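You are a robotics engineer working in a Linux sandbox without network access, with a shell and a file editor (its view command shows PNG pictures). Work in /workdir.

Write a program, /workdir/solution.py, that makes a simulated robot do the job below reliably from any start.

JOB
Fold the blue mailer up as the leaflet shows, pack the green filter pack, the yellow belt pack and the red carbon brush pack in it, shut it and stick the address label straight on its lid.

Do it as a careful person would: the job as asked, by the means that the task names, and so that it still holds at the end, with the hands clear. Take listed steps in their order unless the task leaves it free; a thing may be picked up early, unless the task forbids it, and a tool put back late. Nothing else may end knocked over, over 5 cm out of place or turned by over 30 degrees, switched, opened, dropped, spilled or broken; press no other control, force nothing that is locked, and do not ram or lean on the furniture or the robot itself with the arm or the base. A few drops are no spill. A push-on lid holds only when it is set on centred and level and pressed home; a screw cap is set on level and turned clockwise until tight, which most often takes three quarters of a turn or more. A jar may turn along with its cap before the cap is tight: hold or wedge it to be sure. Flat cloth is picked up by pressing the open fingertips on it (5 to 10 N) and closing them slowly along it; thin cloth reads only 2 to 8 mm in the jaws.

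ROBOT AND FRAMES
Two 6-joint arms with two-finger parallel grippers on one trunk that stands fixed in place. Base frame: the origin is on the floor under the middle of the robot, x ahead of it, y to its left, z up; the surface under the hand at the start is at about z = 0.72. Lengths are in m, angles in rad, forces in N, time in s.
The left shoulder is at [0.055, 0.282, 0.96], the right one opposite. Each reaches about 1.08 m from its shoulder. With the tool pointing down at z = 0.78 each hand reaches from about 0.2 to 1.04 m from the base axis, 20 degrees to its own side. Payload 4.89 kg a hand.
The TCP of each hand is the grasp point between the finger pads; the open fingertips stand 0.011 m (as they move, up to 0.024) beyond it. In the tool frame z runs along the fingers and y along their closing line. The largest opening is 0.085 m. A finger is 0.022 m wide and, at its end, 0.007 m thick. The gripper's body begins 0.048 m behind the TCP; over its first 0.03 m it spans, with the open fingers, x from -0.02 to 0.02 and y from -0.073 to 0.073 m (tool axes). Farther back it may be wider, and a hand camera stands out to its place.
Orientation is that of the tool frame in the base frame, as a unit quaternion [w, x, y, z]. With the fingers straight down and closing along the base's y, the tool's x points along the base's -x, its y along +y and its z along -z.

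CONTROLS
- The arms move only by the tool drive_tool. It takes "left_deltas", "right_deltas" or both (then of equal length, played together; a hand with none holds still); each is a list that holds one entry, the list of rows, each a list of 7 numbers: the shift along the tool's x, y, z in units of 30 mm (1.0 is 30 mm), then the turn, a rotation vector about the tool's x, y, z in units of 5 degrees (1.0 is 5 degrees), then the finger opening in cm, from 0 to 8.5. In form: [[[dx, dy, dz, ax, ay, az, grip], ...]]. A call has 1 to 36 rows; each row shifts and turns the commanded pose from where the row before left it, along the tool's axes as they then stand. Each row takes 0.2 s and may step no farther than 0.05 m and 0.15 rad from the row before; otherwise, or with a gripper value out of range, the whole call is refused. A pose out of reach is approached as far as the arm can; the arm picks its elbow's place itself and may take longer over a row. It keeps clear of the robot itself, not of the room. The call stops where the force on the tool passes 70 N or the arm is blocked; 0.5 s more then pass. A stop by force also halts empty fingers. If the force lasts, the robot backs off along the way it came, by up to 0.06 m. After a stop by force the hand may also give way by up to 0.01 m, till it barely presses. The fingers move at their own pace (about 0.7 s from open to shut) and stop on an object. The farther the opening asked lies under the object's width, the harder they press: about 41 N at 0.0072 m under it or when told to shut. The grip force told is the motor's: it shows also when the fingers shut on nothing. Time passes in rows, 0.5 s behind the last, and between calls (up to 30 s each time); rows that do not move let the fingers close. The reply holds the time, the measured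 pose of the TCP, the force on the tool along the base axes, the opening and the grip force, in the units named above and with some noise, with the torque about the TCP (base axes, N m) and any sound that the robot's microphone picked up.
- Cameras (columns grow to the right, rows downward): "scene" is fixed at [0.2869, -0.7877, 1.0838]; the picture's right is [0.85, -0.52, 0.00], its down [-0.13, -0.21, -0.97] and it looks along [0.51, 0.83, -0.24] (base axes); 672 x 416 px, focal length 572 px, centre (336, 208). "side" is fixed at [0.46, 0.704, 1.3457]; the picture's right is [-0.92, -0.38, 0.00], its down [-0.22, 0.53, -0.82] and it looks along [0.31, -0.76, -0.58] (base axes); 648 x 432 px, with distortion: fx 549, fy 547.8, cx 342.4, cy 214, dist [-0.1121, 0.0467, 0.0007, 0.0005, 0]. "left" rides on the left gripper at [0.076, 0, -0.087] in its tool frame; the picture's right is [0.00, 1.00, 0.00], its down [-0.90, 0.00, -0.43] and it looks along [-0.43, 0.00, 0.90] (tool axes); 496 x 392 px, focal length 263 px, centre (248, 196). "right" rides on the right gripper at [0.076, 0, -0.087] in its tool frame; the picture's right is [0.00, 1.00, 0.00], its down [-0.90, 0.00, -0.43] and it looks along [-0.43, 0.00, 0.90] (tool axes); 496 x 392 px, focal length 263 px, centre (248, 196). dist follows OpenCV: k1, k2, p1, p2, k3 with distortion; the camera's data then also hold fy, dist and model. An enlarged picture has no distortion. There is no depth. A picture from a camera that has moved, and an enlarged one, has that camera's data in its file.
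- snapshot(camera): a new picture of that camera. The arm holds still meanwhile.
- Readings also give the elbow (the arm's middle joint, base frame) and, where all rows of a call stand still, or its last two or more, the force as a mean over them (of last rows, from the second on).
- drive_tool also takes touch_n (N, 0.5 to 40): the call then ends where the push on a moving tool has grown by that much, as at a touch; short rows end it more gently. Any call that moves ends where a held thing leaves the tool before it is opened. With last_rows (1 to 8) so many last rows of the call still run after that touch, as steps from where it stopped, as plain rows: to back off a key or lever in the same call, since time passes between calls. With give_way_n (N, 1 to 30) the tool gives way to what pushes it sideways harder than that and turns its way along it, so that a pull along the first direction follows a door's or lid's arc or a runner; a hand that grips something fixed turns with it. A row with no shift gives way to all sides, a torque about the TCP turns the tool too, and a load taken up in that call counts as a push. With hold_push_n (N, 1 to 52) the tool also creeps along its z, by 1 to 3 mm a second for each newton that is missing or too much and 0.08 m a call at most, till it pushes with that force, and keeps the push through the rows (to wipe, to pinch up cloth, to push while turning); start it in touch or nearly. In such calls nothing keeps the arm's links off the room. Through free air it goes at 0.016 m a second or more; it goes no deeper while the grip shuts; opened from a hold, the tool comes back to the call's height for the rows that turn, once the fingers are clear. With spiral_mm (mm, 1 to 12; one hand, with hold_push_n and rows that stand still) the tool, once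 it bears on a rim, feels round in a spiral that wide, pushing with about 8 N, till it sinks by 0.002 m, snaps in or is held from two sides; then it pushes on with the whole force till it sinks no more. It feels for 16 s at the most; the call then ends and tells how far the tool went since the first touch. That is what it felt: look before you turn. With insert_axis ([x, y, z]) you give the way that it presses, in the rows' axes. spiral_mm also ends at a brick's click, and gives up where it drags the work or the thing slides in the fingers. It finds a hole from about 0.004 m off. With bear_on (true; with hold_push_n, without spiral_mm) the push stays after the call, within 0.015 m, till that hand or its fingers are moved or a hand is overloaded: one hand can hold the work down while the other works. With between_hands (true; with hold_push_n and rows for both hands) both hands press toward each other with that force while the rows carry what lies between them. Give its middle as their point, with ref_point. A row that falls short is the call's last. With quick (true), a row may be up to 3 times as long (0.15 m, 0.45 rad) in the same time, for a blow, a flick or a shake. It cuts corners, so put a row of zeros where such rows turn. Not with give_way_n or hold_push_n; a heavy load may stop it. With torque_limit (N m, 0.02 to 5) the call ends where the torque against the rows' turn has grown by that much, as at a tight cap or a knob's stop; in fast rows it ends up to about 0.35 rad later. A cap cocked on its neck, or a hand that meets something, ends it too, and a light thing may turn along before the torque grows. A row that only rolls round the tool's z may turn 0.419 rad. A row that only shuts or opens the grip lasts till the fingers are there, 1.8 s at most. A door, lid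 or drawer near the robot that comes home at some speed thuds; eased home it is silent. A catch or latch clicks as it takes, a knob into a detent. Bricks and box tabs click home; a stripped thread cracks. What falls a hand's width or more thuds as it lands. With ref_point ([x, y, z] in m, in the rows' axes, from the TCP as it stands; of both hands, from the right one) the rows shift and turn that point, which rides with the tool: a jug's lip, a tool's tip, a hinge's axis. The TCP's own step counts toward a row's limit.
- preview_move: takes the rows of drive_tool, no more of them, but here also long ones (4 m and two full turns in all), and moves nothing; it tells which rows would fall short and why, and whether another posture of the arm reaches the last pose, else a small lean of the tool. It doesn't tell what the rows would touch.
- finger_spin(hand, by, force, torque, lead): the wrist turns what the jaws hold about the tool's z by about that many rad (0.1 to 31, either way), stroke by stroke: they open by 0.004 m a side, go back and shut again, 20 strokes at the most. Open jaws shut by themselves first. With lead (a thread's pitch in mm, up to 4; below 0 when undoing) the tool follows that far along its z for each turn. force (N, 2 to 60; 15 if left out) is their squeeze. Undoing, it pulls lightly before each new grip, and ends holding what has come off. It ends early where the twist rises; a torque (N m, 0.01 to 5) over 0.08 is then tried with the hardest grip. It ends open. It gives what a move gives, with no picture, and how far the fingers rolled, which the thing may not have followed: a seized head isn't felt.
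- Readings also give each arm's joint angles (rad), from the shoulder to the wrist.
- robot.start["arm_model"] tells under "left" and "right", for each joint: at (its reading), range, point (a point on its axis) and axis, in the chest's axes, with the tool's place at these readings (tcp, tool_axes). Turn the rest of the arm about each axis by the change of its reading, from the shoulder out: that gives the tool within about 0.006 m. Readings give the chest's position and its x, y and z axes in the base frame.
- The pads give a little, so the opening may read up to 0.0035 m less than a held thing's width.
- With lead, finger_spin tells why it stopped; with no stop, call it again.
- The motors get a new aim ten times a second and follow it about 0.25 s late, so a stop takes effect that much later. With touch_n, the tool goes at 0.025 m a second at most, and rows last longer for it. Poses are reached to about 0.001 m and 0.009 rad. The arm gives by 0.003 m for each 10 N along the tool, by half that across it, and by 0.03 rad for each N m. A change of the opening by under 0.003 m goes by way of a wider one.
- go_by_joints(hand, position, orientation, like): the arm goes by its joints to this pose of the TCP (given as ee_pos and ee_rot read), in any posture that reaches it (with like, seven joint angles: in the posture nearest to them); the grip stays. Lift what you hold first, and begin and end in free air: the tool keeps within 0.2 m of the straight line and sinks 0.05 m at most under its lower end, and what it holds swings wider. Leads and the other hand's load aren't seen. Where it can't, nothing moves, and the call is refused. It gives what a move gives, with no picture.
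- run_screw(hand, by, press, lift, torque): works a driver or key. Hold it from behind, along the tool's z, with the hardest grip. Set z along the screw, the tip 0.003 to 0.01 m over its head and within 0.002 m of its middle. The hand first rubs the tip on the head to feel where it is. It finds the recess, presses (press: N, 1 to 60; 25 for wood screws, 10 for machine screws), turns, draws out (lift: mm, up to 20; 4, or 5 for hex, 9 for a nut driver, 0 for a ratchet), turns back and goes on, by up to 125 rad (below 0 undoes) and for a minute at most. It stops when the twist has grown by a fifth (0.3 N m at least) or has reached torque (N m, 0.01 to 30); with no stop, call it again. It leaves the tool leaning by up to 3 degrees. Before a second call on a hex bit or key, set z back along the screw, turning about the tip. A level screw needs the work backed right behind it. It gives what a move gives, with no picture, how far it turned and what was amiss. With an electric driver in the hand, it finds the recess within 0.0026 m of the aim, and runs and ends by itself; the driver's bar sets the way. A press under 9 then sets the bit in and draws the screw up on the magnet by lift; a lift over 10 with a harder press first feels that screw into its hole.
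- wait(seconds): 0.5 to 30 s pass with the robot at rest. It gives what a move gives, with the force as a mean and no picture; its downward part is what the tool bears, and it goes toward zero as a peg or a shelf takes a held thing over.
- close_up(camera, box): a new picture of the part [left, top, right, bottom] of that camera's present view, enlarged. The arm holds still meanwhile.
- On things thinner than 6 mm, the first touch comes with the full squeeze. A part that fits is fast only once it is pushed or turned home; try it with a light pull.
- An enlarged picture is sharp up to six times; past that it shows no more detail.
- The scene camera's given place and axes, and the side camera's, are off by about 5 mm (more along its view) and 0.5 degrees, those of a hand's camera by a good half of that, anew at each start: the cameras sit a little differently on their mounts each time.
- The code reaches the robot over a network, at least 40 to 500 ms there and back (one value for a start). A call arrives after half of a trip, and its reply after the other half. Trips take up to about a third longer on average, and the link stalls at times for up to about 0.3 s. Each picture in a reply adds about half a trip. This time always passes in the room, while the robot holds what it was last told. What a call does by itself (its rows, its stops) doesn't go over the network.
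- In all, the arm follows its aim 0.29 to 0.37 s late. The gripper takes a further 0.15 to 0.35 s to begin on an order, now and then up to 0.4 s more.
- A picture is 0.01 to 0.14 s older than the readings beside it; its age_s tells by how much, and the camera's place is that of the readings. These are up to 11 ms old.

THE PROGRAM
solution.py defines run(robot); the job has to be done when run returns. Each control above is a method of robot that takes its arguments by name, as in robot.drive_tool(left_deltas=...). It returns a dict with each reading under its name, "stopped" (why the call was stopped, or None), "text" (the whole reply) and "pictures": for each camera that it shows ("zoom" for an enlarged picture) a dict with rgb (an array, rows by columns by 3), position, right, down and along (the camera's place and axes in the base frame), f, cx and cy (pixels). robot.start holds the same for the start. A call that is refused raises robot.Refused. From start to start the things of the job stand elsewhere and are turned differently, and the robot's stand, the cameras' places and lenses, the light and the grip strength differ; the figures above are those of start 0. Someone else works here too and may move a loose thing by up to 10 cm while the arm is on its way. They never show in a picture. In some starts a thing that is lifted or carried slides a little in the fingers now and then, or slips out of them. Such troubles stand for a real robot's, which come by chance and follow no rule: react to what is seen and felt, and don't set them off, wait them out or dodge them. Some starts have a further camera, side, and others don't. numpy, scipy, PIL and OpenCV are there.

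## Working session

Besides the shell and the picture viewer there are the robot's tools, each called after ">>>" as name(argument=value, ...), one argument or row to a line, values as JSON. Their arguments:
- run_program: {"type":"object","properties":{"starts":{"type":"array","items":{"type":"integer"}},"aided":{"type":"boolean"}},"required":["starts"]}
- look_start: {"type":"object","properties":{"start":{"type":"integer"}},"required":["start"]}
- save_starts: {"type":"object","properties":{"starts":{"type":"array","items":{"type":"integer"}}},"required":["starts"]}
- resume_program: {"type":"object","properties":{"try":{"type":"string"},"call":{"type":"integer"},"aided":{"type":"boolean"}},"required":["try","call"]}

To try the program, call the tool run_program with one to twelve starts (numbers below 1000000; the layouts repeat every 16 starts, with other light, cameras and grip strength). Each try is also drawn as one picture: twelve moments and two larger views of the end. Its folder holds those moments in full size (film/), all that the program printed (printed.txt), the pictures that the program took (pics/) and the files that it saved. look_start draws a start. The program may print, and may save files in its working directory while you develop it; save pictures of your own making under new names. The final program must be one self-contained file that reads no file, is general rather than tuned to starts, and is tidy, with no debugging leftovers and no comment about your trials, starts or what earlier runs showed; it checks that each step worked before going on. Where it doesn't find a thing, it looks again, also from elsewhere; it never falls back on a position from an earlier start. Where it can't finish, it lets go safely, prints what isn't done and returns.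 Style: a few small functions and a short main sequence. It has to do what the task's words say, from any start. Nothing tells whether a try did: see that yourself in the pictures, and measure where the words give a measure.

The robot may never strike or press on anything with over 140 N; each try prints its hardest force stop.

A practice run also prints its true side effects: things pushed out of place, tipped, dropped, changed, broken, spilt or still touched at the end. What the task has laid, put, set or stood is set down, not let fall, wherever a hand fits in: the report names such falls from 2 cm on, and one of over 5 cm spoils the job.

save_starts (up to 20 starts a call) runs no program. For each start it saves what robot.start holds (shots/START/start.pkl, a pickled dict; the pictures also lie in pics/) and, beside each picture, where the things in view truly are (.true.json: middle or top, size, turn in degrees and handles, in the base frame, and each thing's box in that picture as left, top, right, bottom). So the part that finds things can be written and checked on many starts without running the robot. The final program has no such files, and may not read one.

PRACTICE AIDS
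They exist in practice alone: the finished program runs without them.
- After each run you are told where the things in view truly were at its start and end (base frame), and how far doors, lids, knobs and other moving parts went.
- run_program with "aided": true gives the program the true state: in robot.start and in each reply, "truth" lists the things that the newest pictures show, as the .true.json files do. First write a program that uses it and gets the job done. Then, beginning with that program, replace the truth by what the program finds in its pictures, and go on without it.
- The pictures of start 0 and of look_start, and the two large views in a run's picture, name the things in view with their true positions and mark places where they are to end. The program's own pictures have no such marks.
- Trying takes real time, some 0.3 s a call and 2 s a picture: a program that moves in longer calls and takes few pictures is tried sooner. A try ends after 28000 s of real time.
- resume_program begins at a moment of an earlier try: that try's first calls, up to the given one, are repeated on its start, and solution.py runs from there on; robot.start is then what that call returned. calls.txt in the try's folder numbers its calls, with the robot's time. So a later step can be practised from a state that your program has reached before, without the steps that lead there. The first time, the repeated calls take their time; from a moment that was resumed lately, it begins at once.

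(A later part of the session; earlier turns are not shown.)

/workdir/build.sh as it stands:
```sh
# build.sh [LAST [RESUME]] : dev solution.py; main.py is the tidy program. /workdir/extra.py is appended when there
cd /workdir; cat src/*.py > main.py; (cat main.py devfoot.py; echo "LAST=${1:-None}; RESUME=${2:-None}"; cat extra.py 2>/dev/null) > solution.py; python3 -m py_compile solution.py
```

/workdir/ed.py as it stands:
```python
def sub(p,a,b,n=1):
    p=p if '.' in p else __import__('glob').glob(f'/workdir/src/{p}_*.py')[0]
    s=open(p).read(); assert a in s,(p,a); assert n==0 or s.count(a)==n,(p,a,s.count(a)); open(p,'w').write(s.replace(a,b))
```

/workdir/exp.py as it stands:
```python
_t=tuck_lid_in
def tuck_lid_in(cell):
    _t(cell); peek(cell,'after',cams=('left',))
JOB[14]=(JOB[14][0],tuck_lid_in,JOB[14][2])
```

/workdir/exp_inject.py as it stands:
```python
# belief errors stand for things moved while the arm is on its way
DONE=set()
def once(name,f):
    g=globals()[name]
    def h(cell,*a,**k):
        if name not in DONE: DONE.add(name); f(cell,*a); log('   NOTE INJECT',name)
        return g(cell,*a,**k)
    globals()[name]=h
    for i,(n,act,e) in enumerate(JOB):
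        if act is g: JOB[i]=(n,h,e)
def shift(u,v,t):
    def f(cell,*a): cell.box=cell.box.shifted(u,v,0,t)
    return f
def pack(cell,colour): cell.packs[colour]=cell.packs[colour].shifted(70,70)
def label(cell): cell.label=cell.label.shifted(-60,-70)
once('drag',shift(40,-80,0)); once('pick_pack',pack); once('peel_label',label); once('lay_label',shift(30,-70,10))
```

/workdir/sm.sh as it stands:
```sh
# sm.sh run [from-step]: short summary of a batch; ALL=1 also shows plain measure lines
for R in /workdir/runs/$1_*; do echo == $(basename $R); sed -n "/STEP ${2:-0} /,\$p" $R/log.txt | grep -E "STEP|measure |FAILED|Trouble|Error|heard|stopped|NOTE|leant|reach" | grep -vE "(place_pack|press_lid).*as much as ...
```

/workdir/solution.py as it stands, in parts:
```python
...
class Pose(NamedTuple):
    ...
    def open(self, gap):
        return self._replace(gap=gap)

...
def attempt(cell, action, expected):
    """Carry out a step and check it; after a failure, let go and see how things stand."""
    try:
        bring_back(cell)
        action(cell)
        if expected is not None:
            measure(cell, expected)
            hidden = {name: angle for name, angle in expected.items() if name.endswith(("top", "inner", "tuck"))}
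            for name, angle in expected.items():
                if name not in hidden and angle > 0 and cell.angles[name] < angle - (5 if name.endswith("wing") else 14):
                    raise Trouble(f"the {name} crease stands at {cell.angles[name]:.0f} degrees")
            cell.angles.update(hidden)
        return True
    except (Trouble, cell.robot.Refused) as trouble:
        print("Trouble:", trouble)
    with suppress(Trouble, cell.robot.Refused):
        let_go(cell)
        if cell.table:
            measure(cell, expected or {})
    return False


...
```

```bash
cd /workdir && python3 - <<'E'
from ed import sub
sub('z','''        if cell.table:
            measure''','''        if cell.box and cell.table:
            measure''')
s=open('exp_inject.py').read()
s=s.replace("if name not in DONE:","if name not in DONE and cell.table.yaw>30:")
s=s.replace("once('drag',shift(40,-80,0)); once('pick_pack',pack); once('peel_label',label); once('lay_label',shift(30,-70,10))","once('pick_pack',pack)")
open('exp.py','w').write(s)
E
cat exp.py | tail -8; ./build.sh; cat exp.py >> solution.py; python3 -m py_compile solution.py
```

```text
    for i,(n,act,e) in enumerate(JOB):
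        if act is g: JOB[i]=(n,h,e)
def shift(u,v,t):
    def f(cell,*a): cell.box=cell.box.shifted(u,v,0,t)
    return f
def pack(cell,colour): cell.packs[colour]=cell.packs[colour].shifted(70,70)
def label(cell): cell.label=cell.label.shifted(-60,-70)
once('pick_pack',pack)
```

>>> run_program(
  starts=[173,174,175,176,177,178,187,188],
)

```text
start 173: the program ran to its end; ended at 860 s after 355 calls; force stops 0; side effects: none; picture: runs/095_start173/film.png
truly, at the start (base frame, m): blue mailer middle [0.757, -0.003, 0.721], turned -101.0 degrees; green filter pack middle [0.711, 0.273, 0.729], turned 153.0 degrees; blue mailer inside top [0.761, -0.004, 0.723], turned -101.0 degrees; yellow belt pack middle [0.933, 0.309, 0.728], turned 33.0 degrees; red carbon brush pack middle [0.749, 0.366, 0.729], turned -96.0 degrees; address label middle [0.897, -0.288, 0.795], turned -98.0 degrees; blue mailer right front ear middle [0.652, -0.103, 0.721], turned to -0.0 degrees (shut 90.0, open 0.0); blue mailer left inner wall middle [0.795, 0.192, 0.721], turned to 0.0 degrees (shut 90.0, open 0.0); blue mailer right inner wall middle [0.719, -0.198, 0.721], turned to 0.0 degrees (shut 90.0, open 0.0); blue mailer right wall top middle [0.725, -0.165, 0.721], turned to 0.0 degrees (shut 90.0, open 0.0); blue mailer right outer wall middle [0.732, -0.131, 0.721], turned to -0.0 degrees (shut 90.0, open 0.0); blue mailer left front ear middle [0.697, 0.129, 0.721], turned to -0.0 degrees (shut 90.0, open 0.0); blue mailer left wall top middle [0.788, 0.159, 0.721], turned to 0.0 degrees (shut 90.0, open 0.0); blue mailer front wall middle [0.673, 0.013, 0.721], turned to 0.0 degrees (shut 90.0, open 0.0); blue mailer left outer wall middle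 [0.781, 0.125, 0.721], turned to -0.0 degrees (shut 90.0, open 0.0); blue mailer right back ear middle [0.816, -0.135, 0.721], turned to 0.0 degrees (shut 90.0, open 0.0)
truly, at the end (base frame, m): blue mailer middle [0.706, -0.073, 0.721], turned -91.0 degrees; green filter pack middle [0.706, -0.125, 0.732], turned 177.0 degrees; blue mailer inside top [0.71, -0.073, 0.723], turned -91.0 degrees; yellow belt pack middle [0.708, -0.065, 0.731], turned -2.0 degrees; red carbon brush pack middle [0.71, -0.012, 0.732], turned 179.0 degrees; address label middle [0.704, -0.092, 0.784], turned -92.0 degrees; blue mailer right wall top middle [0.703, -0.168, 0.785], turned to 88.0 degrees (shut 90.0, open 0.0); blue mailer left wall top middle [0.708, 0.022, 0.785], turned to 86.9 degrees (shut 90.0, open 0.0); blue mailer right front ear middle [0.673, -0.167, 0.752], turned to 89.5 degrees (shut 90.0, open 0.0); blue mailer right lid wing middle [0.705, -0.159, 0.759], turned to 92.8 degrees (shut 90.0, open 0.0); blue mailer right outer wall middle [0.703, -0.172, 0.753], turned to 89.6 degrees (shut 90.0, open 0.0); blue mailer left lid wing middle [0.709, 0.013, 0.759], turned to 92.7 degrees (shut 90.0, open 0.0); blue mailer left front ear middle [0.678, 0.023, 0.752], turned to 89.5 degrees (shut 90.0, open 0.0); blue mailer left outer wall middle [0.708, 0.025, 0.753], turned to 89.6 degrees (shut 90.0, open 0.0); blue mailer right inner wall middle [0.703, -0.164, 0.754], turned to 91.4 degrees (shut 90.0, open 0.0); blue mailer left inner wall middle [0.708, 0.018, 0.754], turned to 92.4 degrees (shut 90.0, open 0.0)
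truly, parts that move: blue mailer right front ear turns from 90 (shut) to 0 (open) degrees: -0 at the start, -35.1 to 165.3 on the way, 89.5 at the end; blue mailer left inner wall turns from 90 (shut) to 0 (open) degrees: 0 at the start, 0 to 109.9 on the way, 92.4 at the end; blue mailer right inner wall turns from 90 (shut) to 0 (open) degrees: 0 at the start, 0 to 110 on the way, 91.4 at the end; blue mailer right wall top turns from 90 (shut) to 0 (open) degrees: 0 at the start, -0.5 to 89.5 on the way, 88 at the end; blue mailer right outer wall turns from 90 (shut) to 0 (open) degrees: -0 at the start, -0.1 to 90.5 on the way, 89.6 at the end; blue mailer left front ear turns from 90 (shut) to 0 (open) degrees: -0 at the start, -35.1 to 162.5 on the way, 89.5 at the end; blue mailer left wall top turns from 90 (shut) to 0 (open) degrees: 0 at the start, 0 to 93.9 on the way, 86.9 at the end; blue mailer front wall turns from 90 (shut) to 0 (open) degrees: 0 at the start, 0 to 148.9 on the way, 89.1 at the end

start 174: the program ran to its end; ended at 954 s after 396 calls; force stops 0; side effects: none; picture: runs/095_start174/film.png
truly, at the start (base frame, m): blue mailer middle [0.732, 0.098, 0.721], turned -74.0 degrees; green filter pack middle [0.871, 0.426, 0.729], turned 87.0 degrees; blue mailer inside top [0.736, 0.099, 0.723], turned -74.0 degrees; yellow belt pack middle [0.669, 0.439, 0.728], turned -99.0 degrees; red carbon brush pack middle [0.819, 0.322, 0.729], turned 169.0 degrees; address label middle [0.771, -0.206, 0.795], turned -113.0 degrees; blue mailer left inner wall middle [0.678, 0.29, 0.721], turned to 0.0 degrees (shut 90.0, open 0.0); blue mailer left wall top middle [0.688, 0.257, 0.721], turned to 0.0 degrees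 (shut 90.0, open 0.0); blue mailer left outer wall middle [0.697, 0.224, 0.721], turned to -0.0 degrees (shut 90.0, open 0.0); blue mailer left back ear middle [0.781, 0.235, 0.721], turned to 0.0 degrees (shut 90.0, open 0.0); blue mailer right front ear middle [0.683, -0.038, 0.721], turned to -0.0 degrees (shut 90.0, open 0.0); blue mailer left front ear middle [0.62, 0.19, 0.721], turned to -0.0 degrees (shut 90.0, open 0.0); blue mailer left lid wing middle [0.865, 0.25, 0.721], turned to 0.0 degrees (shut 90.0, open 0.0); blue mailer front wall middle [0.65, 0.076, 0.721], turned to 0.0 degrees (shut 90.0, open 0.0); blue mailer right wall top middle [0.776, -0.06, 0.721], turned to 0.0 degrees (shut 90.0, open 0.0); blue mailer right inner wall middle [0.786, -0.093, 0.721], turned to 0.0 degrees (shut 90.0, open 0.0)
truly, at the end (base frame, m): blue mailer middle [0.657, 0.155, 0.721], turned -100.0 degrees; green filter pack middle [0.659, 0.16, 0.732], turned -11.0 degrees; blue mailer inside top [0.661, 0.154, 0.723], turned -100.0 degrees; yellow belt pack middle [0.649, 0.101, 0.731], turned 169.0 degrees; red carbon brush pack middle [0.668, 0.212, 0.732], turned 171.0 degrees; address label middle [0.656, 0.138, 0.784], turned -100.0 degrees; blue mailer right wall top middle [0.64, 0.061, 0.785], turned to 89.3 degrees (shut 90.0, open 0.0); blue mailer left wall top middle [0.673, 0.249, 0.785], turned to 88.7 degrees (shut 90.0, open 0.0); blue mailer right front ear middle [0.61, 0.067, 0.752], turned to 89.5 degrees (shut 90.0, open 0.0); blue mailer right lid wing middle [0.644, 0.071, 0.759], turned to 94.5 degrees (shut 90.0, open 0.0); blue mailer right outer wall middle [0.64, 0.058, 0.753], turned to 89.6 degrees (shut 90.0, open 0.0); blue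 mailer left lid wing middle [0.673, 0.241, 0.759], turned to 89.7 degrees (shut 90.0, open 0.0); blue mailer left front ear middle [0.643, 0.254, 0.752], turned to 89.5 degrees (shut 90.0, open 0.0); blue mailer left outer wall middle [0.674, 0.252, 0.753], turned to 89.6 degrees (shut 90.0, open 0.0); blue mailer right inner wall middle [0.641, 0.065, 0.754], turned to 90.0 degrees (shut 90.0, open 0.0); blue mailer left inner wall middle [0.672, 0.245, 0.754], turned to 90.7 degrees (shut 90.0, open 0.0)
truly, parts that move: blue mailer left inner wall turns from 90 (shut) to 0 (open) degrees: 0 at the start, 0 to 109.5 on the way, 90.7 at the end; blue mailer left wall top turns from 90 (shut) to 0 (open) degrees: 0 at the start, 0 to 89.7 on the way, 88.7 at the end; blue mailer left outer wall turns from 90 (shut) to 0 (open) degrees: -0 at the start, -0.1 to 90.4 on the way, 89.6 at the end; blue mailer left back ear turns from 90 (shut) to 0 (open) degrees: 0 at the start, -32.9 to 156.4 on the way, 89.5 at the end; blue mailer right front ear turns from 90 (shut) to 0 (open) degrees: -0 at the start, -33.6 to 162.9 on the way, 89.5 at the end; blue mailer left front ear turns from 90 (shut) to 0 (open) degrees: -0 at the start, -33.6 to 161.4 on the way, 89.5 at the end; blue mailer left lid wing turns from 90 (shut) to 0 (open) degrees: 0 at the start, 0 to 160 on the way, 89.7 at the end; blue mailer front wall turns from 90 (shut) to 0 (open) degrees: 0 at the start, 0 to 148.5 on the way, 89.1 at the end

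start 175: the program ran to its end; ended at 1065 s after 429 calls; force stops 0; side effects: none; picture: runs/095_start175/film.png
truly, at the start (base frame, m): blue mailer middle [0.713, -0.056, 0.721], turned -79.0 degrees; green filter pack middle [0.773, 0.216, 0.729], turned 50.0 degrees; blue mailer inside top [0.717, -0.055, 0.723], turned -79.0 degrees; yellow belt pack middle [0.983, 0.263, 0.728], turned -132.0 degrees; red carbon brush pack middle [1.004, 0.14, 0.729], turned -107.0 degrees; address label middle [0.859, -0.393, 0.795], turned -90.0 degrees; blue mailer right inner wall middle [0.751, -0.251, 0.721], turned to 0.0 degrees (shut 90.0, open 0.0); blue mailer right front ear middle [0.654, -0.188, 0.721], turned to -0.0 degrees (shut 90.0, open 0.0); blue mailer right wall top middle [0.745, -0.217, 0.721], turned to 0.0 degrees (shut 90.0, open 0.0); blue mailer right outer wall middle [0.738, -0.183, 0.721], turned to -0.0 degrees (shut 90.0, open 0.0); blue mailer right back ear middle [0.818, -0.156, 0.721], turned to 0.0 degrees (shut 90.0, open 0.0); blue mailer front wall middle [0.63, -0.072, 0.721], turned to -0.0 degrees (shut 90.0, open 0.0); label feeder middle [0.907, -0.393, 0.757], turned -90.0 degrees; blue mailer left inner wall middle [0.675, 0.14, 0.721], turned to 0.0 degrees (shut 90.0, open 0.0); blue mailer left wall top middle [0.681, 0.106, 0.721], turned to 0.0 degrees (shut 90.0, open 0.0); blue mailer back wall middle [0.797, -0.039, 0.721], turned to -0.0 degrees (shut 90.0, open 0.0)
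truly, at the end (base frame, m): blue mailer middle [0.71, -0.097, 0.721], turned -96.0 degrees; green filter pack middle [0.707, -0.146, 0.732], turned -7.0 degrees; blue mailer inside top [0.714, -0.097, 0.723], turned -96.0 degrees; yellow belt pack middle [0.72, -0.042, 0.731], turned 174.0 degrees; red carbon brush pack middle [0.717, -0.092, 0.732], turned 174.0 degrees; address label middle [0.708, -0.116, 0.784], turned -97.0 degrees; blue mailer right wall top middle [0.699, -0.192, 0.785], turned to 86.0 degrees (shut 90.0, open 0.0); blue mailer left wall top middle [0.72, -0.002, 0.784], turned to 91.4 degrees (shut 90.0, open 0.0); blue mailer right lid wing middle [0.701, -0.183, 0.759], turned to 90.3 degrees (shut 90.0, open 0.0); blue mailer right front ear middle [0.669, -0.188, 0.752], turned to 89.5 degrees (shut 90.0, open 0.0); blue mailer left front ear middle [0.69, 0.001, 0.752], turned to 89.5 degrees (shut 90.0, open 0.0); blue mailer left lid wing middle [0.72, -0.011, 0.759], turned to 91.2 degrees (shut 90.0, open 0.0); blue mailer right outer wall middle [0.699, -0.195, 0.753], turned to 89.6 degrees (shut 90.0, open 0.0); blue mailer left outer wall middle [0.721, 0.001, 0.753], turned to 89.6 degrees (shut 90.0, open 0.0); blue mailer right inner wall middle [0.699, -0.188, 0.754], turned to 93.4 degrees (shut 90.0, open 0.0); blue mailer left inner wall middle [0.72, -0.006, 0.753], turned to 87.9 degrees (shut 90.0, open 0.0)
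truly, parts that move: blue mailer right inner wall turns from 90 (shut) to 0 (open) degrees: 0 at the start, 0 to 110 on the way, 93.4 at the end; blue mailer right front ear turns from 90 (shut) to 0 (open) degrees: -0 at the start, -41.6 to 167.9 on the way, 89.5 at the end; blue mailer right wall top turns from 90 (shut) to 0 (open) degrees: 0 at the start, -0.3 to 88.4 on the way, 86 at the end; blue mailer right outer wall turns from 90 (shut) to 0 (open) degrees: -0 at the start, -0.1 to 90.5 on the way, 89.6 at the end; blue mailer right back ear turns from 90 (shut) to 0 (open) degrees: 0 at the start, -30.7 to 156.1 on the way, 89.5 at the end; blue mailer front wall turns from 90 (shut) to 0 (open) degrees: -0 at the start, -0 to 150.4 on the way, 89.1 at the end; blue mailer left inner wall turns from 90 (shut) to 0 (open) degrees: 0 at the start, 0 to 109.8 on the way, 87.9 at the end; blue mailer left wall top turns from 90 (shut) to 0 (open) degrees: 0 at the start, 0 to 92.7 on the way, 91.4 at the end

start 176: the program ran to its end; ended at 979 s after 374 calls; force stops 0; side effects: none; picture: runs/095_start176/film.png
truly, at the start (base frame, m): blue mailer middle [0.676, -0.041, 0.721], turned -92.0 degrees; green filter pack middle [0.752, 0.267, 0.729], turned -176.0 degrees; blue mailer inside top [0.68, -0.041, 0.723], turned -92.0 degrees; yellow belt pack middle [0.934, 0.267, 0.728], turned 32.0 degrees; red carbon brush pack middle [0.905, 0.148, 0.729], turned -23.0 degrees; address label middle [0.806, -0.305, 0.795], turned -128.0 degrees; blue mailer left inner wall middle [0.684, 0.158, 0.721], turned to 0.0 degrees (shut 90.0, open 0.0); blue mailer left wall top middle [0.683, 0.124, 0.721], turned to 0.0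 degrees (shut 90.0, open 0.0); blue mailer left front ear middle [0.597, 0.081, 0.721], turned to -0.0 degrees (shut 90.0, open 0.0); blue mailer left outer wall middle [0.682, 0.089, 0.721], turned to -0.0 degrees (shut 90.0, open 0.0); blue mailer right inner wall middle [0.667, -0.239, 0.721], turned to 0.0 degrees (shut 90.0, open 0.0); blue mailer right wall top middle [0.669, -0.205, 0.721], turned to 0.0 degrees (shut 90.0, open 0.0); blue mailer right outer wall middle [0.67, -0.17, 0.721], turned to -0.0 degrees (shut 90.0, open 0.0); blue mailer right front ear middle [0.587, -0.155, 0.721], turned to -0.0 degrees (shut 90.0, open 0.0); blue mailer left back ear middle [0.765, 0.074, 0.721], turned to 0.0 degrees (shut 90.0, open 0.0); blue mailer right back ear middle [0.754, -0.163, 0.721], turned to 0.0 degrees (shut 90.0, open 0.0)
truly, at the end (base frame, m): blue mailer middle [0.654, -0.017, 0.721], turned -98.0 degrees; green filter pack middle [0.649, -0.068, 0.732], turned 171.0 degrees; blue mailer inside top [0.658, -0.018, 0.723], turned -98.0 degrees; yellow belt pack middle [0.659, -0.009, 0.731], turned -8.0 degrees; red carbon brush pack middle [0.667, 0.038, 0.732], turned -7.0 degrees; address label middle [0.649, -0.034, 0.784], turned -98.0 degrees; blue mailer right wall top middle [0.641, -0.112, 0.784], turned to 91.5 degrees (shut 90.0, open 0.0); blue mailer left wall top middle [0.667, 0.077, 0.784], turned to 91.0 degrees (shut 90.0, open 0.0); blue mailer right lid wing middle [0.643, -0.102, 0.759], turned to 93.8 degrees (shut 90.0, open 0.0); blue mailer right front ear middle [0.611, -0.107, 0.752], turned to 89.5 degrees (shut 90.0, open 0.0); blue mailer right outer wall middle [0.64, -0.115, 0.753], turned to 89.6 degrees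 (shut 90.0, open 0.0); blue mailer left lid wing middle [0.667, 0.069, 0.759], turned to 90.5 degrees (shut 90.0, open 0.0); blue mailer left front ear middle [0.637, 0.081, 0.752], turned to 89.5 degrees (shut 90.0, open 0.0); blue mailer left outer wall middle [0.667, 0.08, 0.753], turned to 89.6 degrees (shut 90.0, open 0.0); blue mailer right inner wall middle [0.641, -0.108, 0.753], turned to 87.8 degrees (shut 90.0, open 0.0); blue mailer left inner wall middle [0.666, 0.073, 0.753], turned to 88.3 degrees (shut 90.0, open 0.0)
truly, parts that move: blue mailer left inner wall turns from 90 (shut) to 0 (open) degrees: 0 at the start, 0 to 107.2 on the way, 88.3 at the end; blue mailer left wall top turns from 90 (shut) to 0 (open) degrees: 0 at the start, 0 to 92.1 on the way, 91 at the end; blue mailer left front ear turns from 90 (shut) to 0 (open) degrees: -0 at the start, -54.3 to 164.7 on the way, 89.5 at the end; blue mailer left outer wall turns from 90 (shut) to 0 (open) degrees: -0 at the start, -0.1 to 90.4 on the way, 89.6 at the end; blue mailer right inner wall turns from 90 (shut) to 0 (open) degrees: 0 at the start, 0 to 107.8 on the way, 87.8 at the end; blue mailer right wall top turns from 90 (shut) to 0 (open) degrees: 0 at the start, -0.4 to 93.1 on the way, 91.5 at the end; blue mailer right outer wall turns from 90 (shut) to 0 (open) degrees: -0 at the start, -0 to 90.5 on the way, 89.6 at the end; blue mailer right front ear turns from 90 (shut) to 0 (open) degrees: -0 at the start, -54.3 to 168.1 on the way, 89.5 at the end

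start 177: the program ran to its end; ended at 891 s after 381 calls; force stops 0; side effects: none; picture: runs/095_start177/film.png
truly, at the start (base frame, m): blue mailer middle [0.741, -0.013, 0.721], turned -69.0 degrees; green filter pack middle [0.719, 0.281, 0.729], turned 59.0 degrees; blue mailer inside top [0.745, -0.012, 0.723], turned -69.0 degrees; yellow belt pack middle [0.877, 0.22, 0.728], turned 165.0 degrees; red carbon brush pack middle [0.879, 0.302, 0.729], turned 55.0 degrees; address label middle [0.92, -0.245, 0.795], turned -100.0 degrees; blue mailer right front ear middle [0.705, -0.154, 0.721], turned to -0.0 degrees (shut 90.0, open 0.0); blue mailer front wall middle [0.662, -0.043, 0.721], turned to -0.0 degrees (shut 90.0, open 0.0); blue mailer left inner wall middle [0.671, 0.173, 0.721], turned to 0.0 degrees (shut 90.0, open 0.0); blue mailer right outer wall middle [0.787, -0.135, 0.721], turned to -0.0 degrees (shut 90.0, open 0.0); blue mailer right wall top middle [0.8, -0.168, 0.721], turned to 0.0 degrees (shut 90.0, open 0.0); blue mailer right inner wall middle [0.812, -0.2, 0.721], turned to 0.0 degrees (shut 90.0, open 0.0); blue mailer left wall top middle [0.683, 0.141, 0.721], turned to 0.0 degrees (shut 90.0, open 0.0); blue mailer left outer wall middle [0.696, 0.108, 0.721], turned to -0.0 degrees (shut 90.0, open 0.0); blue mailer left front ear middle [0.621, 0.068, 0.721], turned to -0.0 degrees (shut 90.0, open 0.0); blue mailer right back ear middle [0.861, -0.095, 0.721], turned to 0.0 degrees (shut 90.0, open 0.0)
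truly, at the end (base frame, m): blue mailer middle [0.704, -0.042, 0.721], turned -84.0 degrees; green filter pack middle [0.712, -0.093, 0.732], turned 5.0 degrees; blue mailer inside top [0.708, -0.041, 0.723], turned -84.0 degrees; yellow belt pack middle [0.702, 0.013, 0.731], turned -171.0 degrees; red carbon brush pack middle [0.708, -0.034, 0.732], turned 6.0 degrees; address label middle [0.705, -0.059, 0.784], turned -84.0 degrees; blue mailer right wall top middle [0.715, -0.136, 0.785], turned to 87.8 degrees (shut 90.0, open 0.0); blue mailer left wall top middle [0.694, 0.053, 0.785], turned to 89.6 degrees (shut 90.0, open 0.0); blue mailer right front ear middle [0.685, -0.14, 0.752], turned to 89.5 degrees (shut 90.0, open 0.0); blue mailer right lid wing middle [0.715, -0.127, 0.759], turned to 93.3 degrees (shut 90.0, open 0.0); blue mailer left front ear middle [0.664, 0.05, 0.752], turned to 89.5 degrees (shut 90.0, open 0.0); blue mailer right outer wall middle [0.715, -0.14, 0.753], turned to 89.6 degrees (shut 90.0, open 0.0); blue mailer left lid wing middle [0.697, 0.044, 0.759], turned to 93.2 degrees (shut 90.0, open 0.0); blue mailer left outer wall middle [0.694, 0.056, 0.753], turned to 89.6 degrees (shut 90.0, open 0.0); blue mailer right inner wall middle [0.714, -0.133, 0.754], turned to 91.6 degrees (shut 90.0, open 0.0); blue mailer left inner wall middle [0.695, 0.049, 0.754], turned to 89.7 degrees (shut 90.0, open 0.0)
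truly, parts that move: blue mailer right front ear turns from 90 (shut) to 0 (open) degrees: -0 at the start, -34.4 to 166.1 on the way, 89.5 at the end; blue mailer front wall turns from 90 (shut) to 0 (open) degrees: -0 at the start, -0 to 148.7 on the way, 89.1 at the end; blue mailer left inner wall turns from 90 (shut) to 0 (open) degrees: 0 at the start, 0 to 107.5 on the way, 89.7 at the end; blue mailer right outer wall turns from 90 (shut) to 0 (open) degrees: -0 at the start, -0.1 to 90.5 on the way, 89.6 at the end; blue mailer right wall top turns from 90 (shut) to 0 (open) degrees: 0 at the start, -0.4 to 89.3 on the way, 87.8 at the end; blue mailer right inner wall turns from 90 (shut) to 0 (open) degrees: 0 at the start, 0 to 107 on the way, 91.6 at the end; blue mailer left wall top turns from 90 (shut) to 0 (open) degrees: 0 at the start, 0 to 90.7 on the way, 89.6 at the end; blue mailer left outer wall turns from 90 (shut) to 0 (open) degrees: -0 at the start, -0 to 90.4 on the way, 89.6 at the end

start 178: the program ran to its end; ended at 860 s after 364 calls; force stops 0; side effects: none; picture: runs/095_start178/film.png
truly, at the start (base frame, m): blue mailer middle [0.745, 0.058, 0.721], turned -127.0 degrees; green filter pack middle [0.79, 0.37, 0.729], turned 119.0 degrees; blue mailer inside top [0.748, 0.055, 0.723], turned -127.0 degrees; yellow belt pack middle [0.92, 0.256, 0.728], turned 121.0 degrees; red carbon brush pack middle [1.009, 0.125, 0.729], turned -59.0 degrees; address label middle [0.83, -0.299, 0.795], turned -95.0 degrees; blue mailer right inner wall middle [0.625, -0.101, 0.721], turned to 0.0 degrees (shut 90.0, open 0.0); blue mailer right wall top middle [0.646, -0.074, 0.721], turned to 0.0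 degrees (shut 90.0, open 0.0); blue mailer right outer wall middle [0.667, -0.046, 0.721], turned to -0.0 degrees (shut 90.0, open 0.0); blue mailer right front ear middle [0.607, 0.013, 0.721], turned to -0.0 degrees (shut 90.0, open 0.0); blue mailer left front ear middle [0.75, 0.202, 0.721], turned to -0.0 degrees (shut 90.0, open 0.0); blue mailer right back ear middle [0.74, -0.087, 0.721], turned to 0.0 degrees (shut 90.0, open 0.0); blue mailer front wall middle [0.677, 0.109, 0.721], turned to 0.0 degrees (shut 90.0, open 0.0); blue mailer right lid wing middle [0.813, -0.132, 0.721], turned to 0.0 degrees (shut 90.0, open 0.0); blue mailer left wall top middle [0.844, 0.189, 0.721], turned to 0.0 degrees (shut 90.0, open 0.0); blue mailer left inner wall middle [0.865, 0.216, 0.721], turned to 0.0 degrees (shut 90.0, open 0.0)
truly, at the end (base frame, m): blue mailer middle [0.71, 0.062, 0.721], turned -94.0 degrees; green filter pack middle [0.708, 0.009, 0.732], turned 175.0 degrees; blue mailer inside top [0.714, 0.061, 0.723], turned -94.0 degrees; yellow belt pack middle [0.717, 0.116, 0.731], turned 172.0 degrees; red carbon brush pack middle [0.713, 0.063, 0.732], turned -4.0 degrees; address label middle [0.709, 0.046, 0.784], turned -95.0 degrees; blue mailer right wall top middle [0.703, -0.033, 0.785], turned to 84.8 degrees (shut 90.0, open 0.0); blue mailer left wall top middle [0.717, 0.157, 0.784], turned to 92.4 degrees (shut 90.0, open 0.0); blue mailer right lid wing middle [0.705, -0.025, 0.759], turned to 90.5 degrees (shut 90.0, open 0.0); blue mailer right outer wall middle [0.703, -0.037, 0.753], turned to 89.6 degrees (shut 90.0, open 0.0); blue mailer left lid wing middle [0.718, 0.148, 0.759], turned to 91.4 degrees (shut 90.0,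 open 0.0); blue mailer left front ear middle [0.687, 0.159, 0.752], turned to 89.5 degrees (shut 90.0, open 0.0); blue mailer right inner wall middle [0.703, -0.03, 0.754], turned to 94.5 degrees (shut 90.0, open 0.0); blue mailer left outer wall middle [0.717, 0.16, 0.753], turned to 89.6 degrees (shut 90.0, open 0.0); blue mailer left inner wall middle [0.717, 0.153, 0.753], turned to 86.9 degrees (shut 90.0, open 0.0); blue mailer right back ear middle [0.732, -0.035, 0.751], turned to 89.5 degrees (shut 90.0, open 0.0)
truly, parts that move: blue mailer right inner wall turns from 90 (shut) to 0 (open) degrees: 0 at the start, 0 to 109.8 on the way, 94.5 at the end; blue mailer right wall top turns from 90 (shut) to 0 (open) degrees: 0 at the start, -0.3 to 89.7 on the way, 84.8 at the end; blue mailer right outer wall turns from 90 (shut) to 0 (open) degrees: -0 at the start, -0 to 90.5 on the way, 89.6 at the end; blue mailer right front ear turns from 90 (shut) to 0 (open) degrees: -0 at the start, -54.9 to 167.1 on the way, 89.5 at the end; blue mailer left front ear turns from 90 (shut) to 0 (open) degrees: -0 at the start, -54.9 to 166.8 on the way, 89.5 at the end; blue mailer right back ear turns from 90 (shut) to 0 (open) degrees: 0 at the start, -32.9 to 156.4 on the way, 89.5 at the end; blue mailer front wall turns from 90 (shut) to 0 (open) degrees: 0 at the start, 0 to 154 on the way, 89.1 at the end; blue mailer right lid wing turns from 90 (shut) to 0 (open) degrees: 0 at the start, 0 to 161.7 on the way, 90.5 at the end

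start 187: the program ran to its end; ended at 957 s after 412 calls; force stops 0; side effects: none; picture: runs/095_start187/film.png
truly, at the start (base frame, m): blue mailer middle [0.648, -0.106, 0.721], turned -77.0 degrees; green filter pack middle [0.462, 0.15, 0.729], turned 71.0 degrees; blue mailer inside top [0.652, -0.105, 0.723], turned -77.0 degrees; yellow belt pack middle [0.644, 0.342, 0.728], turned -124.0 degrees; red carbon brush pack middle [0.686, 0.23, 0.729], turned -66.0 degrees; address label middle [0.94, -0.314, 0.795], turned -49.0 degrees; blue mailer right wall top middle [0.687, -0.267, 0.721], turned to 0.0 degrees (shut 90.0, open 0.0); blue mailer right outer wall middle [0.679, -0.233, 0.721], turned to -0.0 degrees (shut 90.0, open 0.0); blue mailer right inner wall middle [0.695, -0.3, 0.721], turned to 0.0 degrees (shut 90.0, open 0.0); blue mailer right back ear middle [0.757, -0.202, 0.721], turned to 0.0 degrees (shut 90.0, open 0.0); blue mailer right front ear middle [0.595, -0.241, 0.721], turned to -0.0 degrees (shut 90.0, open 0.0); blue mailer right lid wing middle [0.838, -0.174, 0.721], turned to 0.0 degrees (shut 90.0, open 0.0); blue mailer back wall middle [0.731, -0.086, 0.721], turned to -0.0 degrees (shut 90.0, open 0.0); blue mailer front wall middle [0.566, -0.126, 0.721], turned to 0.0 degrees (shut 90.0, open 0.0); blue mailer lid middle [0.812, -0.067, 0.721], turned to -0.0 degrees (shut 90.0, open 0.0); blue mailer left inner wall middle [0.602, 0.087, 0.721], turned to 0.0 degrees (shut 90.0, open 0.0)
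truly, at the end (base frame, m): blue mailer middle [0.612, -0.118, 0.721], turned -50.0 degrees; green filter pack middle [0.648, -0.155, 0.732], turned -141.0 degrees; blue mailer inside top [0.615, -0.115, 0.723], turned -50.0 degrees; yellow belt pack middle [0.579, -0.072, 0.731], turned -142.0 degrees; red carbon brush pack middle [0.617, -0.116, 0.732], turned 41.0 degrees; address label middle [0.624, -0.135, 0.784], turned -50.0 degrees; blue mailer left wall top middle [0.55, -0.045, 0.784], turned to 92.6 degrees (shut 90.0, open 0.0); blue mailer right wall top middle [0.674, -0.19, 0.785], turned to 87.7 degrees (shut 90.0, open 0.0); blue mailer left front ear middle [0.527, -0.065, 0.752], turned to 89.5 degrees (shut 90.0, open 0.0); blue mailer left lid wing middle [0.557, -0.051, 0.759], turned to 91.2 degrees (shut 90.0, open 0.0); blue mailer left outer wall middle [0.548, -0.043, 0.753], turned to 89.6 degrees (shut 90.0, open 0.0); blue mailer left inner wall middle [0.553, -0.048, 0.753], turned to 86.7 degrees (shut 90.0, open 0.0); blue mailer right lid wing middle [0.669, -0.182, 0.759], turned to 92.0 degrees (shut 90.0, open 0.0); blue mailer right front ear middle [0.651, -0.21, 0.752], turned to 89.5 degrees (shut 90.0, open 0.0); blue mailer right outer wall middle [0.676, -0.193, 0.753], turned to 89.6 degrees (shut 90.0, open 0.0); blue mailer right inner wall middle [0.671, -0.187, 0.754], turned to 91.6 degrees (shut 90.0, open 0.0)
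truly, parts that move: blue mailer right wall top turns from 90 (shut) to 0 (open) degrees: 0 at the start, -0.4 to 89 on the way, 87.7 at the end; blue mailer right outer wall turns from 90 (shut) to 0 (open) degrees: -0 at the start, -0 to 90.4 on the way, 89.6 at the end; blue mailer right inner wall turns from 90 (shut) to 0 (open) degrees: 0 at the start, 0 to 109.6 on the way, 91.6 at the end; blue mailer right back ear turns from 90 (shut) to 0 (open) degrees: 0 at the start, -36.4 to 159.6 on the way, 89.5 at the end; blue mailer right front ear turns from 90 (shut) to 0 (open) degrees: -0 at the start, -42.2 to 163.6 on the way, 89.5 at the end; blue mailer right lid wing turns from 90 (shut) to 0 (open) degrees: 0 at the start, 0 to 164.1 on the way, 92 at the end; blue mailer back wall turns from 90 (shut) to 0 (open) degrees: -0 at the start, -0 to 150.2 on the way, 91.2 at the end; blue mailer front wall turns from 90 (shut) to 0 (open) degrees: 0 at the start, 0 to 150.6 on the way, 89.1 at the end

start 188: the program ran to its end; ended at 952 s after 386 calls; force stops 0; side effects: none; picture: runs/095_start188/film.png
truly, at the start (base frame, m): blue mailer middle [0.576, -0.161, 0.721], turned -57.0 degrees; green filter pack middle [0.604, 0.229, 0.729], turned -31.0 degrees; blue mailer inside top [0.579, -0.159, 0.723], turned -57.0 degrees; yellow belt pack middle [0.575, 0.094, 0.728], turned 116.0 degrees; red carbon brush pack middle [0.346, 0.036, 0.729], turned 64.0 degrees; address label middle [0.873, -0.241, 0.795], turned -62.0 degrees; blue mailer right inner wall middle [0.686, -0.327, 0.721], turned to 0.0 degrees (shut 90.0, open 0.0); blue mailer right wall top middle [0.667, -0.298, 0.721], turned to 0.0 degrees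 (shut 90.0, open 0.0); blue mailer right outer wall middle [0.648, -0.269, 0.721], turned to -0.0 degrees (shut 90.0, open 0.0); blue mailer right back ear middle [0.711, -0.214, 0.721], turned to 0.0 degrees (shut 90.0, open 0.0); blue mailer right front ear middle [0.571, -0.306, 0.721], turned to -0.0 degrees (shut 90.0, open 0.0); label feeder middle [0.915, -0.218, 0.757], turned -62.0 degrees; blue mailer right lid wing middle [0.777, -0.16, 0.721], turned to 0.0 degrees (shut 90.0, open 0.0); blue mailer back wall middle [0.647, -0.114, 0.721], turned to -0.0 degrees (shut 90.0, open 0.0); leaflet middle [0.87, 0.076, 0.869], turned -44.0 degrees; blue mailer front wall middle [0.505, -0.207, 0.721], turned to 0.0 degrees (shut 90.0, open 0.0)
truly, at the end (base frame, m): blue mailer middle [0.561, -0.211, 0.721], turned -50.0 degrees; green filter pack middle [0.564, -0.21, 0.732], turned 39.0 degrees; blue mailer inside top [0.564, -0.208, 0.723], turned -50.0 degrees; yellow belt pack middle [0.527, -0.165, 0.731], turned -139.0 degrees; red carbon brush pack middle [0.599, -0.254, 0.732], turned -141.0 degrees; address label middle [0.574, -0.224, 0.784], turned -50.0 degrees; blue mailer right wall top middle [0.622, -0.284, 0.784], turned to 91.7 degrees (shut 90.0, open 0.0); blue mailer left wall top middle [0.5, -0.138, 0.785], turned to 89.4 degrees (shut 90.0, open 0.0); blue mailer right front ear middle [0.599, -0.303, 0.752], turned to 89.5 degrees (shut 90.0, open 0.0); blue mailer right lid wing middle [0.616, -0.275, 0.759], turned to 94.4 degrees (shut 90.0, open 0.0); blue mailer right outer wall middle [0.624, -0.286, 0.753], turned to 89.6 degrees (shut 90.0, open 0.0); blue mailer left front ear middle [0.477, -0.157, 0.752], turned to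 89.5 degrees (shut 90.0, open 0.0); blue mailer left lid wing middle [0.507, -0.144, 0.759], turned to 92.8 degrees (shut 90.0, open 0.0); blue mailer left outer wall middle [0.498, -0.135, 0.753], turned to 89.6 degrees (shut 90.0, open 0.0); blue mailer right inner wall middle [0.62, -0.281, 0.753], turned to 87.6 degrees (shut 90.0, open 0.0); blue mailer left inner wall middle [0.502, -0.141, 0.754], turned to 89.9 degrees (shut 90.0, open 0.0)
truly, parts that move: blue mailer right inner wall turns from 90 (shut) to 0 (open) degrees: 0 at the start, 0 to 110.2 on the way, 87.6 at the end; blue mailer right wall top turns from 90 (shut) to 0 (open) degrees: 0 at the start, -0.4 to 94 on the way, 91.7 at the end; blue mailer right outer wall turns from 90 (shut) to 0 (open) degrees: -0 at the start, -0.1 to 90.5 on the way, 89.6 at the end; blue mailer right back ear turns from 90 (shut) to 0 (open) degrees: 0 at the start, -35.1 to 158.4 on the way, 89.5 at the end; blue mailer right front ear turns from 90 (shut) to 0 (open) degrees: -0 at the start, -47.2 to 165.5 on the way, 89.5 at the end; blue mailer right lid wing turns from 90 (shut) to 0 (open) degrees: 0 at the start, 0 to 167.3 on the way, 94.4 at the end; blue mailer back wall turns from 90 (shut) to 0 (open) degrees: -0 at the start, -0 to 150 on the way, 91.2 at the end; blue mailer front wall turns from 90 (shut) to 0 (open) degrees: 0 at the start, 0 to 151.9 on the way, 89.1 at the end
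```

```bash
cd /workdir; cp main.py good_095.py; W=170 ./sm.sh 095
```

```text
== 095_start173
S1  0.93 moved [15.9 13.1] -3.8 
S1  0.93 moved [9.3 5.7] -2.2 
STEP 18 press the label down (call 344)
== 095_start174
S1  0.93 moved [17.7 -7.7] 5.9 
S1  0.93 moved [10.1 -1.9] 3.5 
S7  NOTE Trouble: the front wall is not in the fingers
S7  0.81 moved [ 2.9 -0.2] 0.2 F=87 B=81 RO=40 RT=-31 RI=48
S14  NOTE Trouble: the lid crease stands at 43 degrees
S14  0.89 moved [0.4 0. ] 0.1 F=90 B=92 T=74 L=41
STEP 18 press the label down (call 385)
== 095_start175
S7  NOTE Trouble: the front wall is not in the fingers
S7  0.84 moved [1.6 0.8] 0.3 F=89 B=81 RO=39 RT=-30 RI=49
S8  NOTE Trouble: the side wall does not fold flat
S8  0.90 moved [-1.3 -2. ] 0.0 F=90 B=91 LO=89 LT=90 LI=90
S10 #260 t=645 pick_pack>rake:1061 L[234.9 386.7 23.2] F[-0.1 0.1 0.3] g0.0 stopped in row 6 (left hand): the force on the tool changed by as much as was asked; the comma
S10 #310 t=748 draw_pack>rake:1061 L[ 4.9 57.9 22.9] F[ 1. -0.4 1.6] g0.0 stopped in row 6 (left hand): the force on the tool changed by as much as was asked; the command
STEP 18 press the label down (call 418)
== 095_start176
S1  0.94 moved [ 9.6 -6.7] 0.9 
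S10 #268 t=665 draw_pack>rake:1061 L[ 5. 59.3 24.1] F[-0.4 1. -0.1] g0.0 stopped in row 6 (left hand): the force on the tool changed by as much as was asked; the commande
STEP 18 press the label down (call 363)
== 095_start177
S1  0.92 moved [19.5 4. ] 7.3 
S1  0.93 moved [13.6 1.9] 5.2 
S10 #262 t=585 draw_pack>rake:1061 L[ 6.4 56.9 23.1] F[ 0.2 -0.2 1.2] g0.0 stopped in row 6 (left hand): the force on the tool changed by as much as was asked; the comman
STEP 18 press the label down (call 370)
== 095_start178
S1  0.92 moved [21.8 -0.3] -11.4 
S1  0.91 moved [15.4 -0.2] -6.7 
S10 #253 t=560 pick_pack>rake:1061 L[299.9 89.9 24.1] F[-0.8 0.2 1.4] g0.0 stopped in row 6 (left hand): the force on the tool changed by as much as was asked; the comman
STEP 18 press the label down (call 353)
== 095_start187
S1  0.92 moved [16.1 -4.2] -8.4 
S1  0.93 moved [11. -2.1] -4.8 
S10  NOTE INJECT pick_pack
S10  0.88 moved [ 0.4 -0.3] -0.0 F=89 B=92
S10 #238 t=543 place_pack>travel:1036 L[ -4.8 282.6 97.3] F[-0.2 -0.4 -1.3] g36.5 heard: thud stopped in row 9 (left hand): the held thing left the tool; the commanded po
S10 #296 t=648 draw_pack>rake:1061 L[ 4.6 -58.3 24.4] F[0.7 0.2 0.4] g0.0 stopped in row 6 (left hand): the force on the tool changed by as much as was asked; the command
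S12 #337 t=741 attempt>fold_wing:1214 L[ -4.2 103.2 62.3] F[-0.7 2.8 31.4] g64.7 R[ 74.3 -172.2 137.1] F[-0.5 -0.4 -0.6] g0.0 right OOR: row 7 (row 7: joint 3 at its end 
STEP 18 press the label down (call 401)
== 095_start188
S1  0.88 moved [12.5 3.1] -2.7 
S1  0.87 moved [7.2 0.2] -2.2 
S10  NOTE INJECT pick_pack
S10  0.88 moved [ 0.2 -0.1] -0.0 F=90 B=91
STEP 18 press the label down (call 375)
```

```bash
cd /workdir && sed -n '/STEP 14 /,/STEP 15 /p' runs/095_start174/log.txt | grep -v look_round | cut -c1-190; for R in runs/095_*; do echo $R; sed -n '/STEP 14 /,/STEP 15 /p' $R/log.txt | grep -E "attempt>tuck_lid_in" | sed -E 's/t=[0-9]+ attempt>tuck_lid_in//; s/L\[[^]]*\] F\[[^]]*\] g[0-9.]+ //' | cut -c1-70 | head -4; done; ls runs/095_start174/film
```

```text
STEP 14 tuck the lid in (call 320)
#321 t=760 tuck_lid_in>brace:1194 L[ -2.8 104.8  62.5] F[-4.4 -0.7 32.1] g66.4
#322 t=767 attempt>tuck_lid_in:1274 L[ -2.6 104.3  62.3] F[-3.8 -1.8 32.4] g66.4 R[-27.5  13.8 140.1] F[ 2.6  0.6 -0.9] g60.8
#323 t=771 attempt>tuck_lid_in:1275 R[-18.9  15.7 104.1] F[-2.  -0.2  2.4] g39.2 stopped in row 18 (right hand): the held thing left the tool; the commanded pose is now the measured one
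#324 t=773 attempt>tuck_lid_in:1275 L[ -2.4 103.7  62.3] F[-0.7  1.1  6.4] g62.4 R[-18.3  15.5 102.2] F[-3.   0.6  3.9] g39.2
#325 t=776 attempt>tuck_lid_in:1278 R[-24.5  15.4  87.7] F[-1.4  0.2  3.2] g39.5
#326 t=780 attempt>tuck_lid_in:1279 R[-39.1  14.6  73.6] F[ 1.2 -0.   2.3] g48.8
#327 t=784 attempt>tuck_lid_in:1280 R[-37.1 -64.7 172.9] F[-1.2 -0.3  0.7] g85.0
#328 t=787 tuck_lid_in>release_brace:1198 L[-38.2 188.4 265.1] F[-0.5  0.5  1.2] g84.8
#335 t=798 measure>measure:623 L[-40.2 185.  254.6] F[0.4 0.2 0. ] g84.8 R[ -39.8 -185.5  255.7] F[-0.1 -0.   0.9] g85.0
   measure 0.90 moved [-1.4 -0.1] -1.2 z 719.9 F=90 B=90 T=70 L=43
   NOTE Trouble: the lid crease stands at 43 degrees
#336 t=802 attempt>let_go:1431 L[-43.3 190.3 368.8] F[ 0.5  0.6 -0.1] g84.8
#337 t=806 attempt>let_go:1431 R[ -33.5 -190.2  369.5] F[ 1.1 -0.3 -0.5] g85.0
#344 t=814 measure>measure:623 L[-40.6 184.6 254.7] F[ 0.1  0.9 -0.2] g84.8 R[ -39.3 -185.2  255.1] F[-0.9  0.4  0.5] g85.0
   measure 0.89 moved [0.4 0. ] 0.1 z 719.9 F=90 B=92 T=74 L=41
#345 t=821 tuck_lid_in>brace:1194 L[ -2.3 102.6  62.2] F[-3.3  0.  31. ] g65.9
#346 t=827 attempt>tuck_lid_in:1274 L[ -2.2 102.7  62.4] F[-3.6 -0.1 30.1] g66.4 R[-28.1  14.8 140.6] F[-0.5  0.   0.2] g60.2
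#347 t=831 attempt>tuck_lid_in:1275 L[ -2.2 102.8  62.4] F[-3.1 -0.5 30.9] g66.4 R[-20.4  15.6 103.2] F[-2.9 -0.7  1.1] g38.3
#348 t=834 attempt>tuck_lid_in:1278 L[ -2.2 102.7  62.4] F[-3.  -0.2 30.6] g66.4 R[-25.3  16.4  88.7] F[-3.   0.6  1.7] g38.3
#349 t=838 attempt>tuck_lid_in:1279 L[ -2.2 102.8  62.3] F[-2.5  0.  30.7] g66.4 R[-39.7  16.1  76.5] F[1.  0.7 3.3] g48.8
#350 t=841 attempt>tuck_lid_in:1280 L[ -1.9 102.8  62.2] F[-3.5  0.7 30.2] g66.0 R[-41.8 -66.  174.1] F[-0.5  0.5  1. ] g85.0
#351 t=845 tuck_lid_in>release_brace:1198 L[-41.1 184.3 254.1] F[ 0.5 -0.   0.4] g85.0
#358 t=855 measure>measure:623 L[-40.  186.  255.4] F[ 0.1  0.  -0.8] g85.0 R[ -39.5 -184.4  255.2] F[-0.8 -0.4  0.1] g85.0
   measure 0.77 moved [1.5 0.7] 0.0 z 720.0 F=89 B=92 T=92 L=74
   real 1190
STEP 15 press the lid shut (call 358)
runs/095_start173
#305 :1274 R[-28.9  14.3 139.1] F[ 1.3 -0.1  0.7] g60.5
#306 :1275 R[-20.2  14.1 102. ] F[1.  0.8 1.3] g39.3
#307 :1278 R[-26.   14.   88.7] F[-3.   0.   3.8] g38.7
#308 :1279 R[-41.   14.2  74.3] F[-1.1  0.2  3.5] g48.1
runs/095_start174
#322 :1274 R[-27.5  13.8 140.1] F[ 2.6  0.6 -0.9] g60.8
#323 :1275 R[-18.9  15.7 104.1] F[-2.  -0.2  2.4] g39.2 stopped in row
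#324 :1275 R[-18.3  15.5 102.2] F[-3.   0.6  3.9] g39.2
#325 :1278 R[-24.5  15.4  87.7] F[-1.4  0.2  3.2] g39.5
runs/095_start175
#379 :1274 R[-29.3  14.8 140.4] F[ 2.4 -0.1  0.2] g60.8
#380 :1275 R[-20.5  15.8 103.2] F[-0.8  1.9  2.3] g38.9
#381 :1278 R[-26.   15.4  89.4] F[-2.5  1.   2.8] g39.1
#382 :1279 R[-40.9  16.1  75.3] F[ 0.7 -0.3  2.9] g48.8
runs/095_start176
#324 :1274 R[-28.5  15.4 140.1] F[1.6 0.  0.1] g60.3
#325 :1275 R[-19.9  15.8 103.4] F[-1.6  0.2  2. ] g41.7
#326 :1278 R[-25.4  15.5  89.7] F[-0.5  0.5  2.9] g39.1
#327 :1279 R[-39.8  15.7  75.1] F[-0.2 -0.4  2.6] g47.9
runs/095_start177
#331 :1274 R[-29.1  16.1 140.5] F[2.6 0.1 0.2] g60.9
#332 :1275 R[-18.7  15.  104.1] F[-0.4  1.   2. ] g38.2
#333 :1278 R[-25.5  15.   89.7] F[-2.  -0.1  2.9] g38.8
#334 :1279 R[-39.5  15.3  75.3] F[1.1 0.3 1.8] g48.0
runs/095_start178
#314 :1274 R[-28.8  15.3 140.8] F[2.6 1.  0.2] g60.7
#315 :1275 R[-21.1  13.8 103.6] F[-2.1 -1.6  3.2] g38.1
#316 :1278 R[-26.5  14.5  89.5] F[-0.2  1.1  2.2] g38.8
#317 :1279 R[-41.   14.7  75.3] F[ 1.1 -2.1  2.7] g48.5
runs/095_start187
#362 :1274 R[-27.7  14.4 138. ] F[1.6 0.8 0.1] g60.8
#363 :1275 R[-19.2  15.6 101.6] F[-0.7  0.6  3.8] g38.0
#364 :1278 R[-24.7  15.5  86.8] F[-1.4  2.2  3.5] g37.6
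#365 :1279 R[-39.7  15.7  72.9] F[ 1.4 -0.8  2.3] g48.5
runs/095_start188
#336 :1274 R[-28.   15.2 139. ] F[0.6 0.1 0.8] g60.6
#337 :1275 R[-20.1  15.  102.3] F[-1.8  0.8  1.7] g38.4
#338 :1278 R[-26.5  14.7  88.3] F[-0.7 -0.3  3.3] g38.6
#339 :1279 R[-40.5  14.7  73.8] F[1.5 1.1 2.1] g49.3
00_0s.png
01_52s.png
02_80s.png
03_124s.png
04_158s.png
05_227s.png
06_286s.png
07_404s.png
08_501s.png
09_694s.png
10_814s.png
11_954s.png
```

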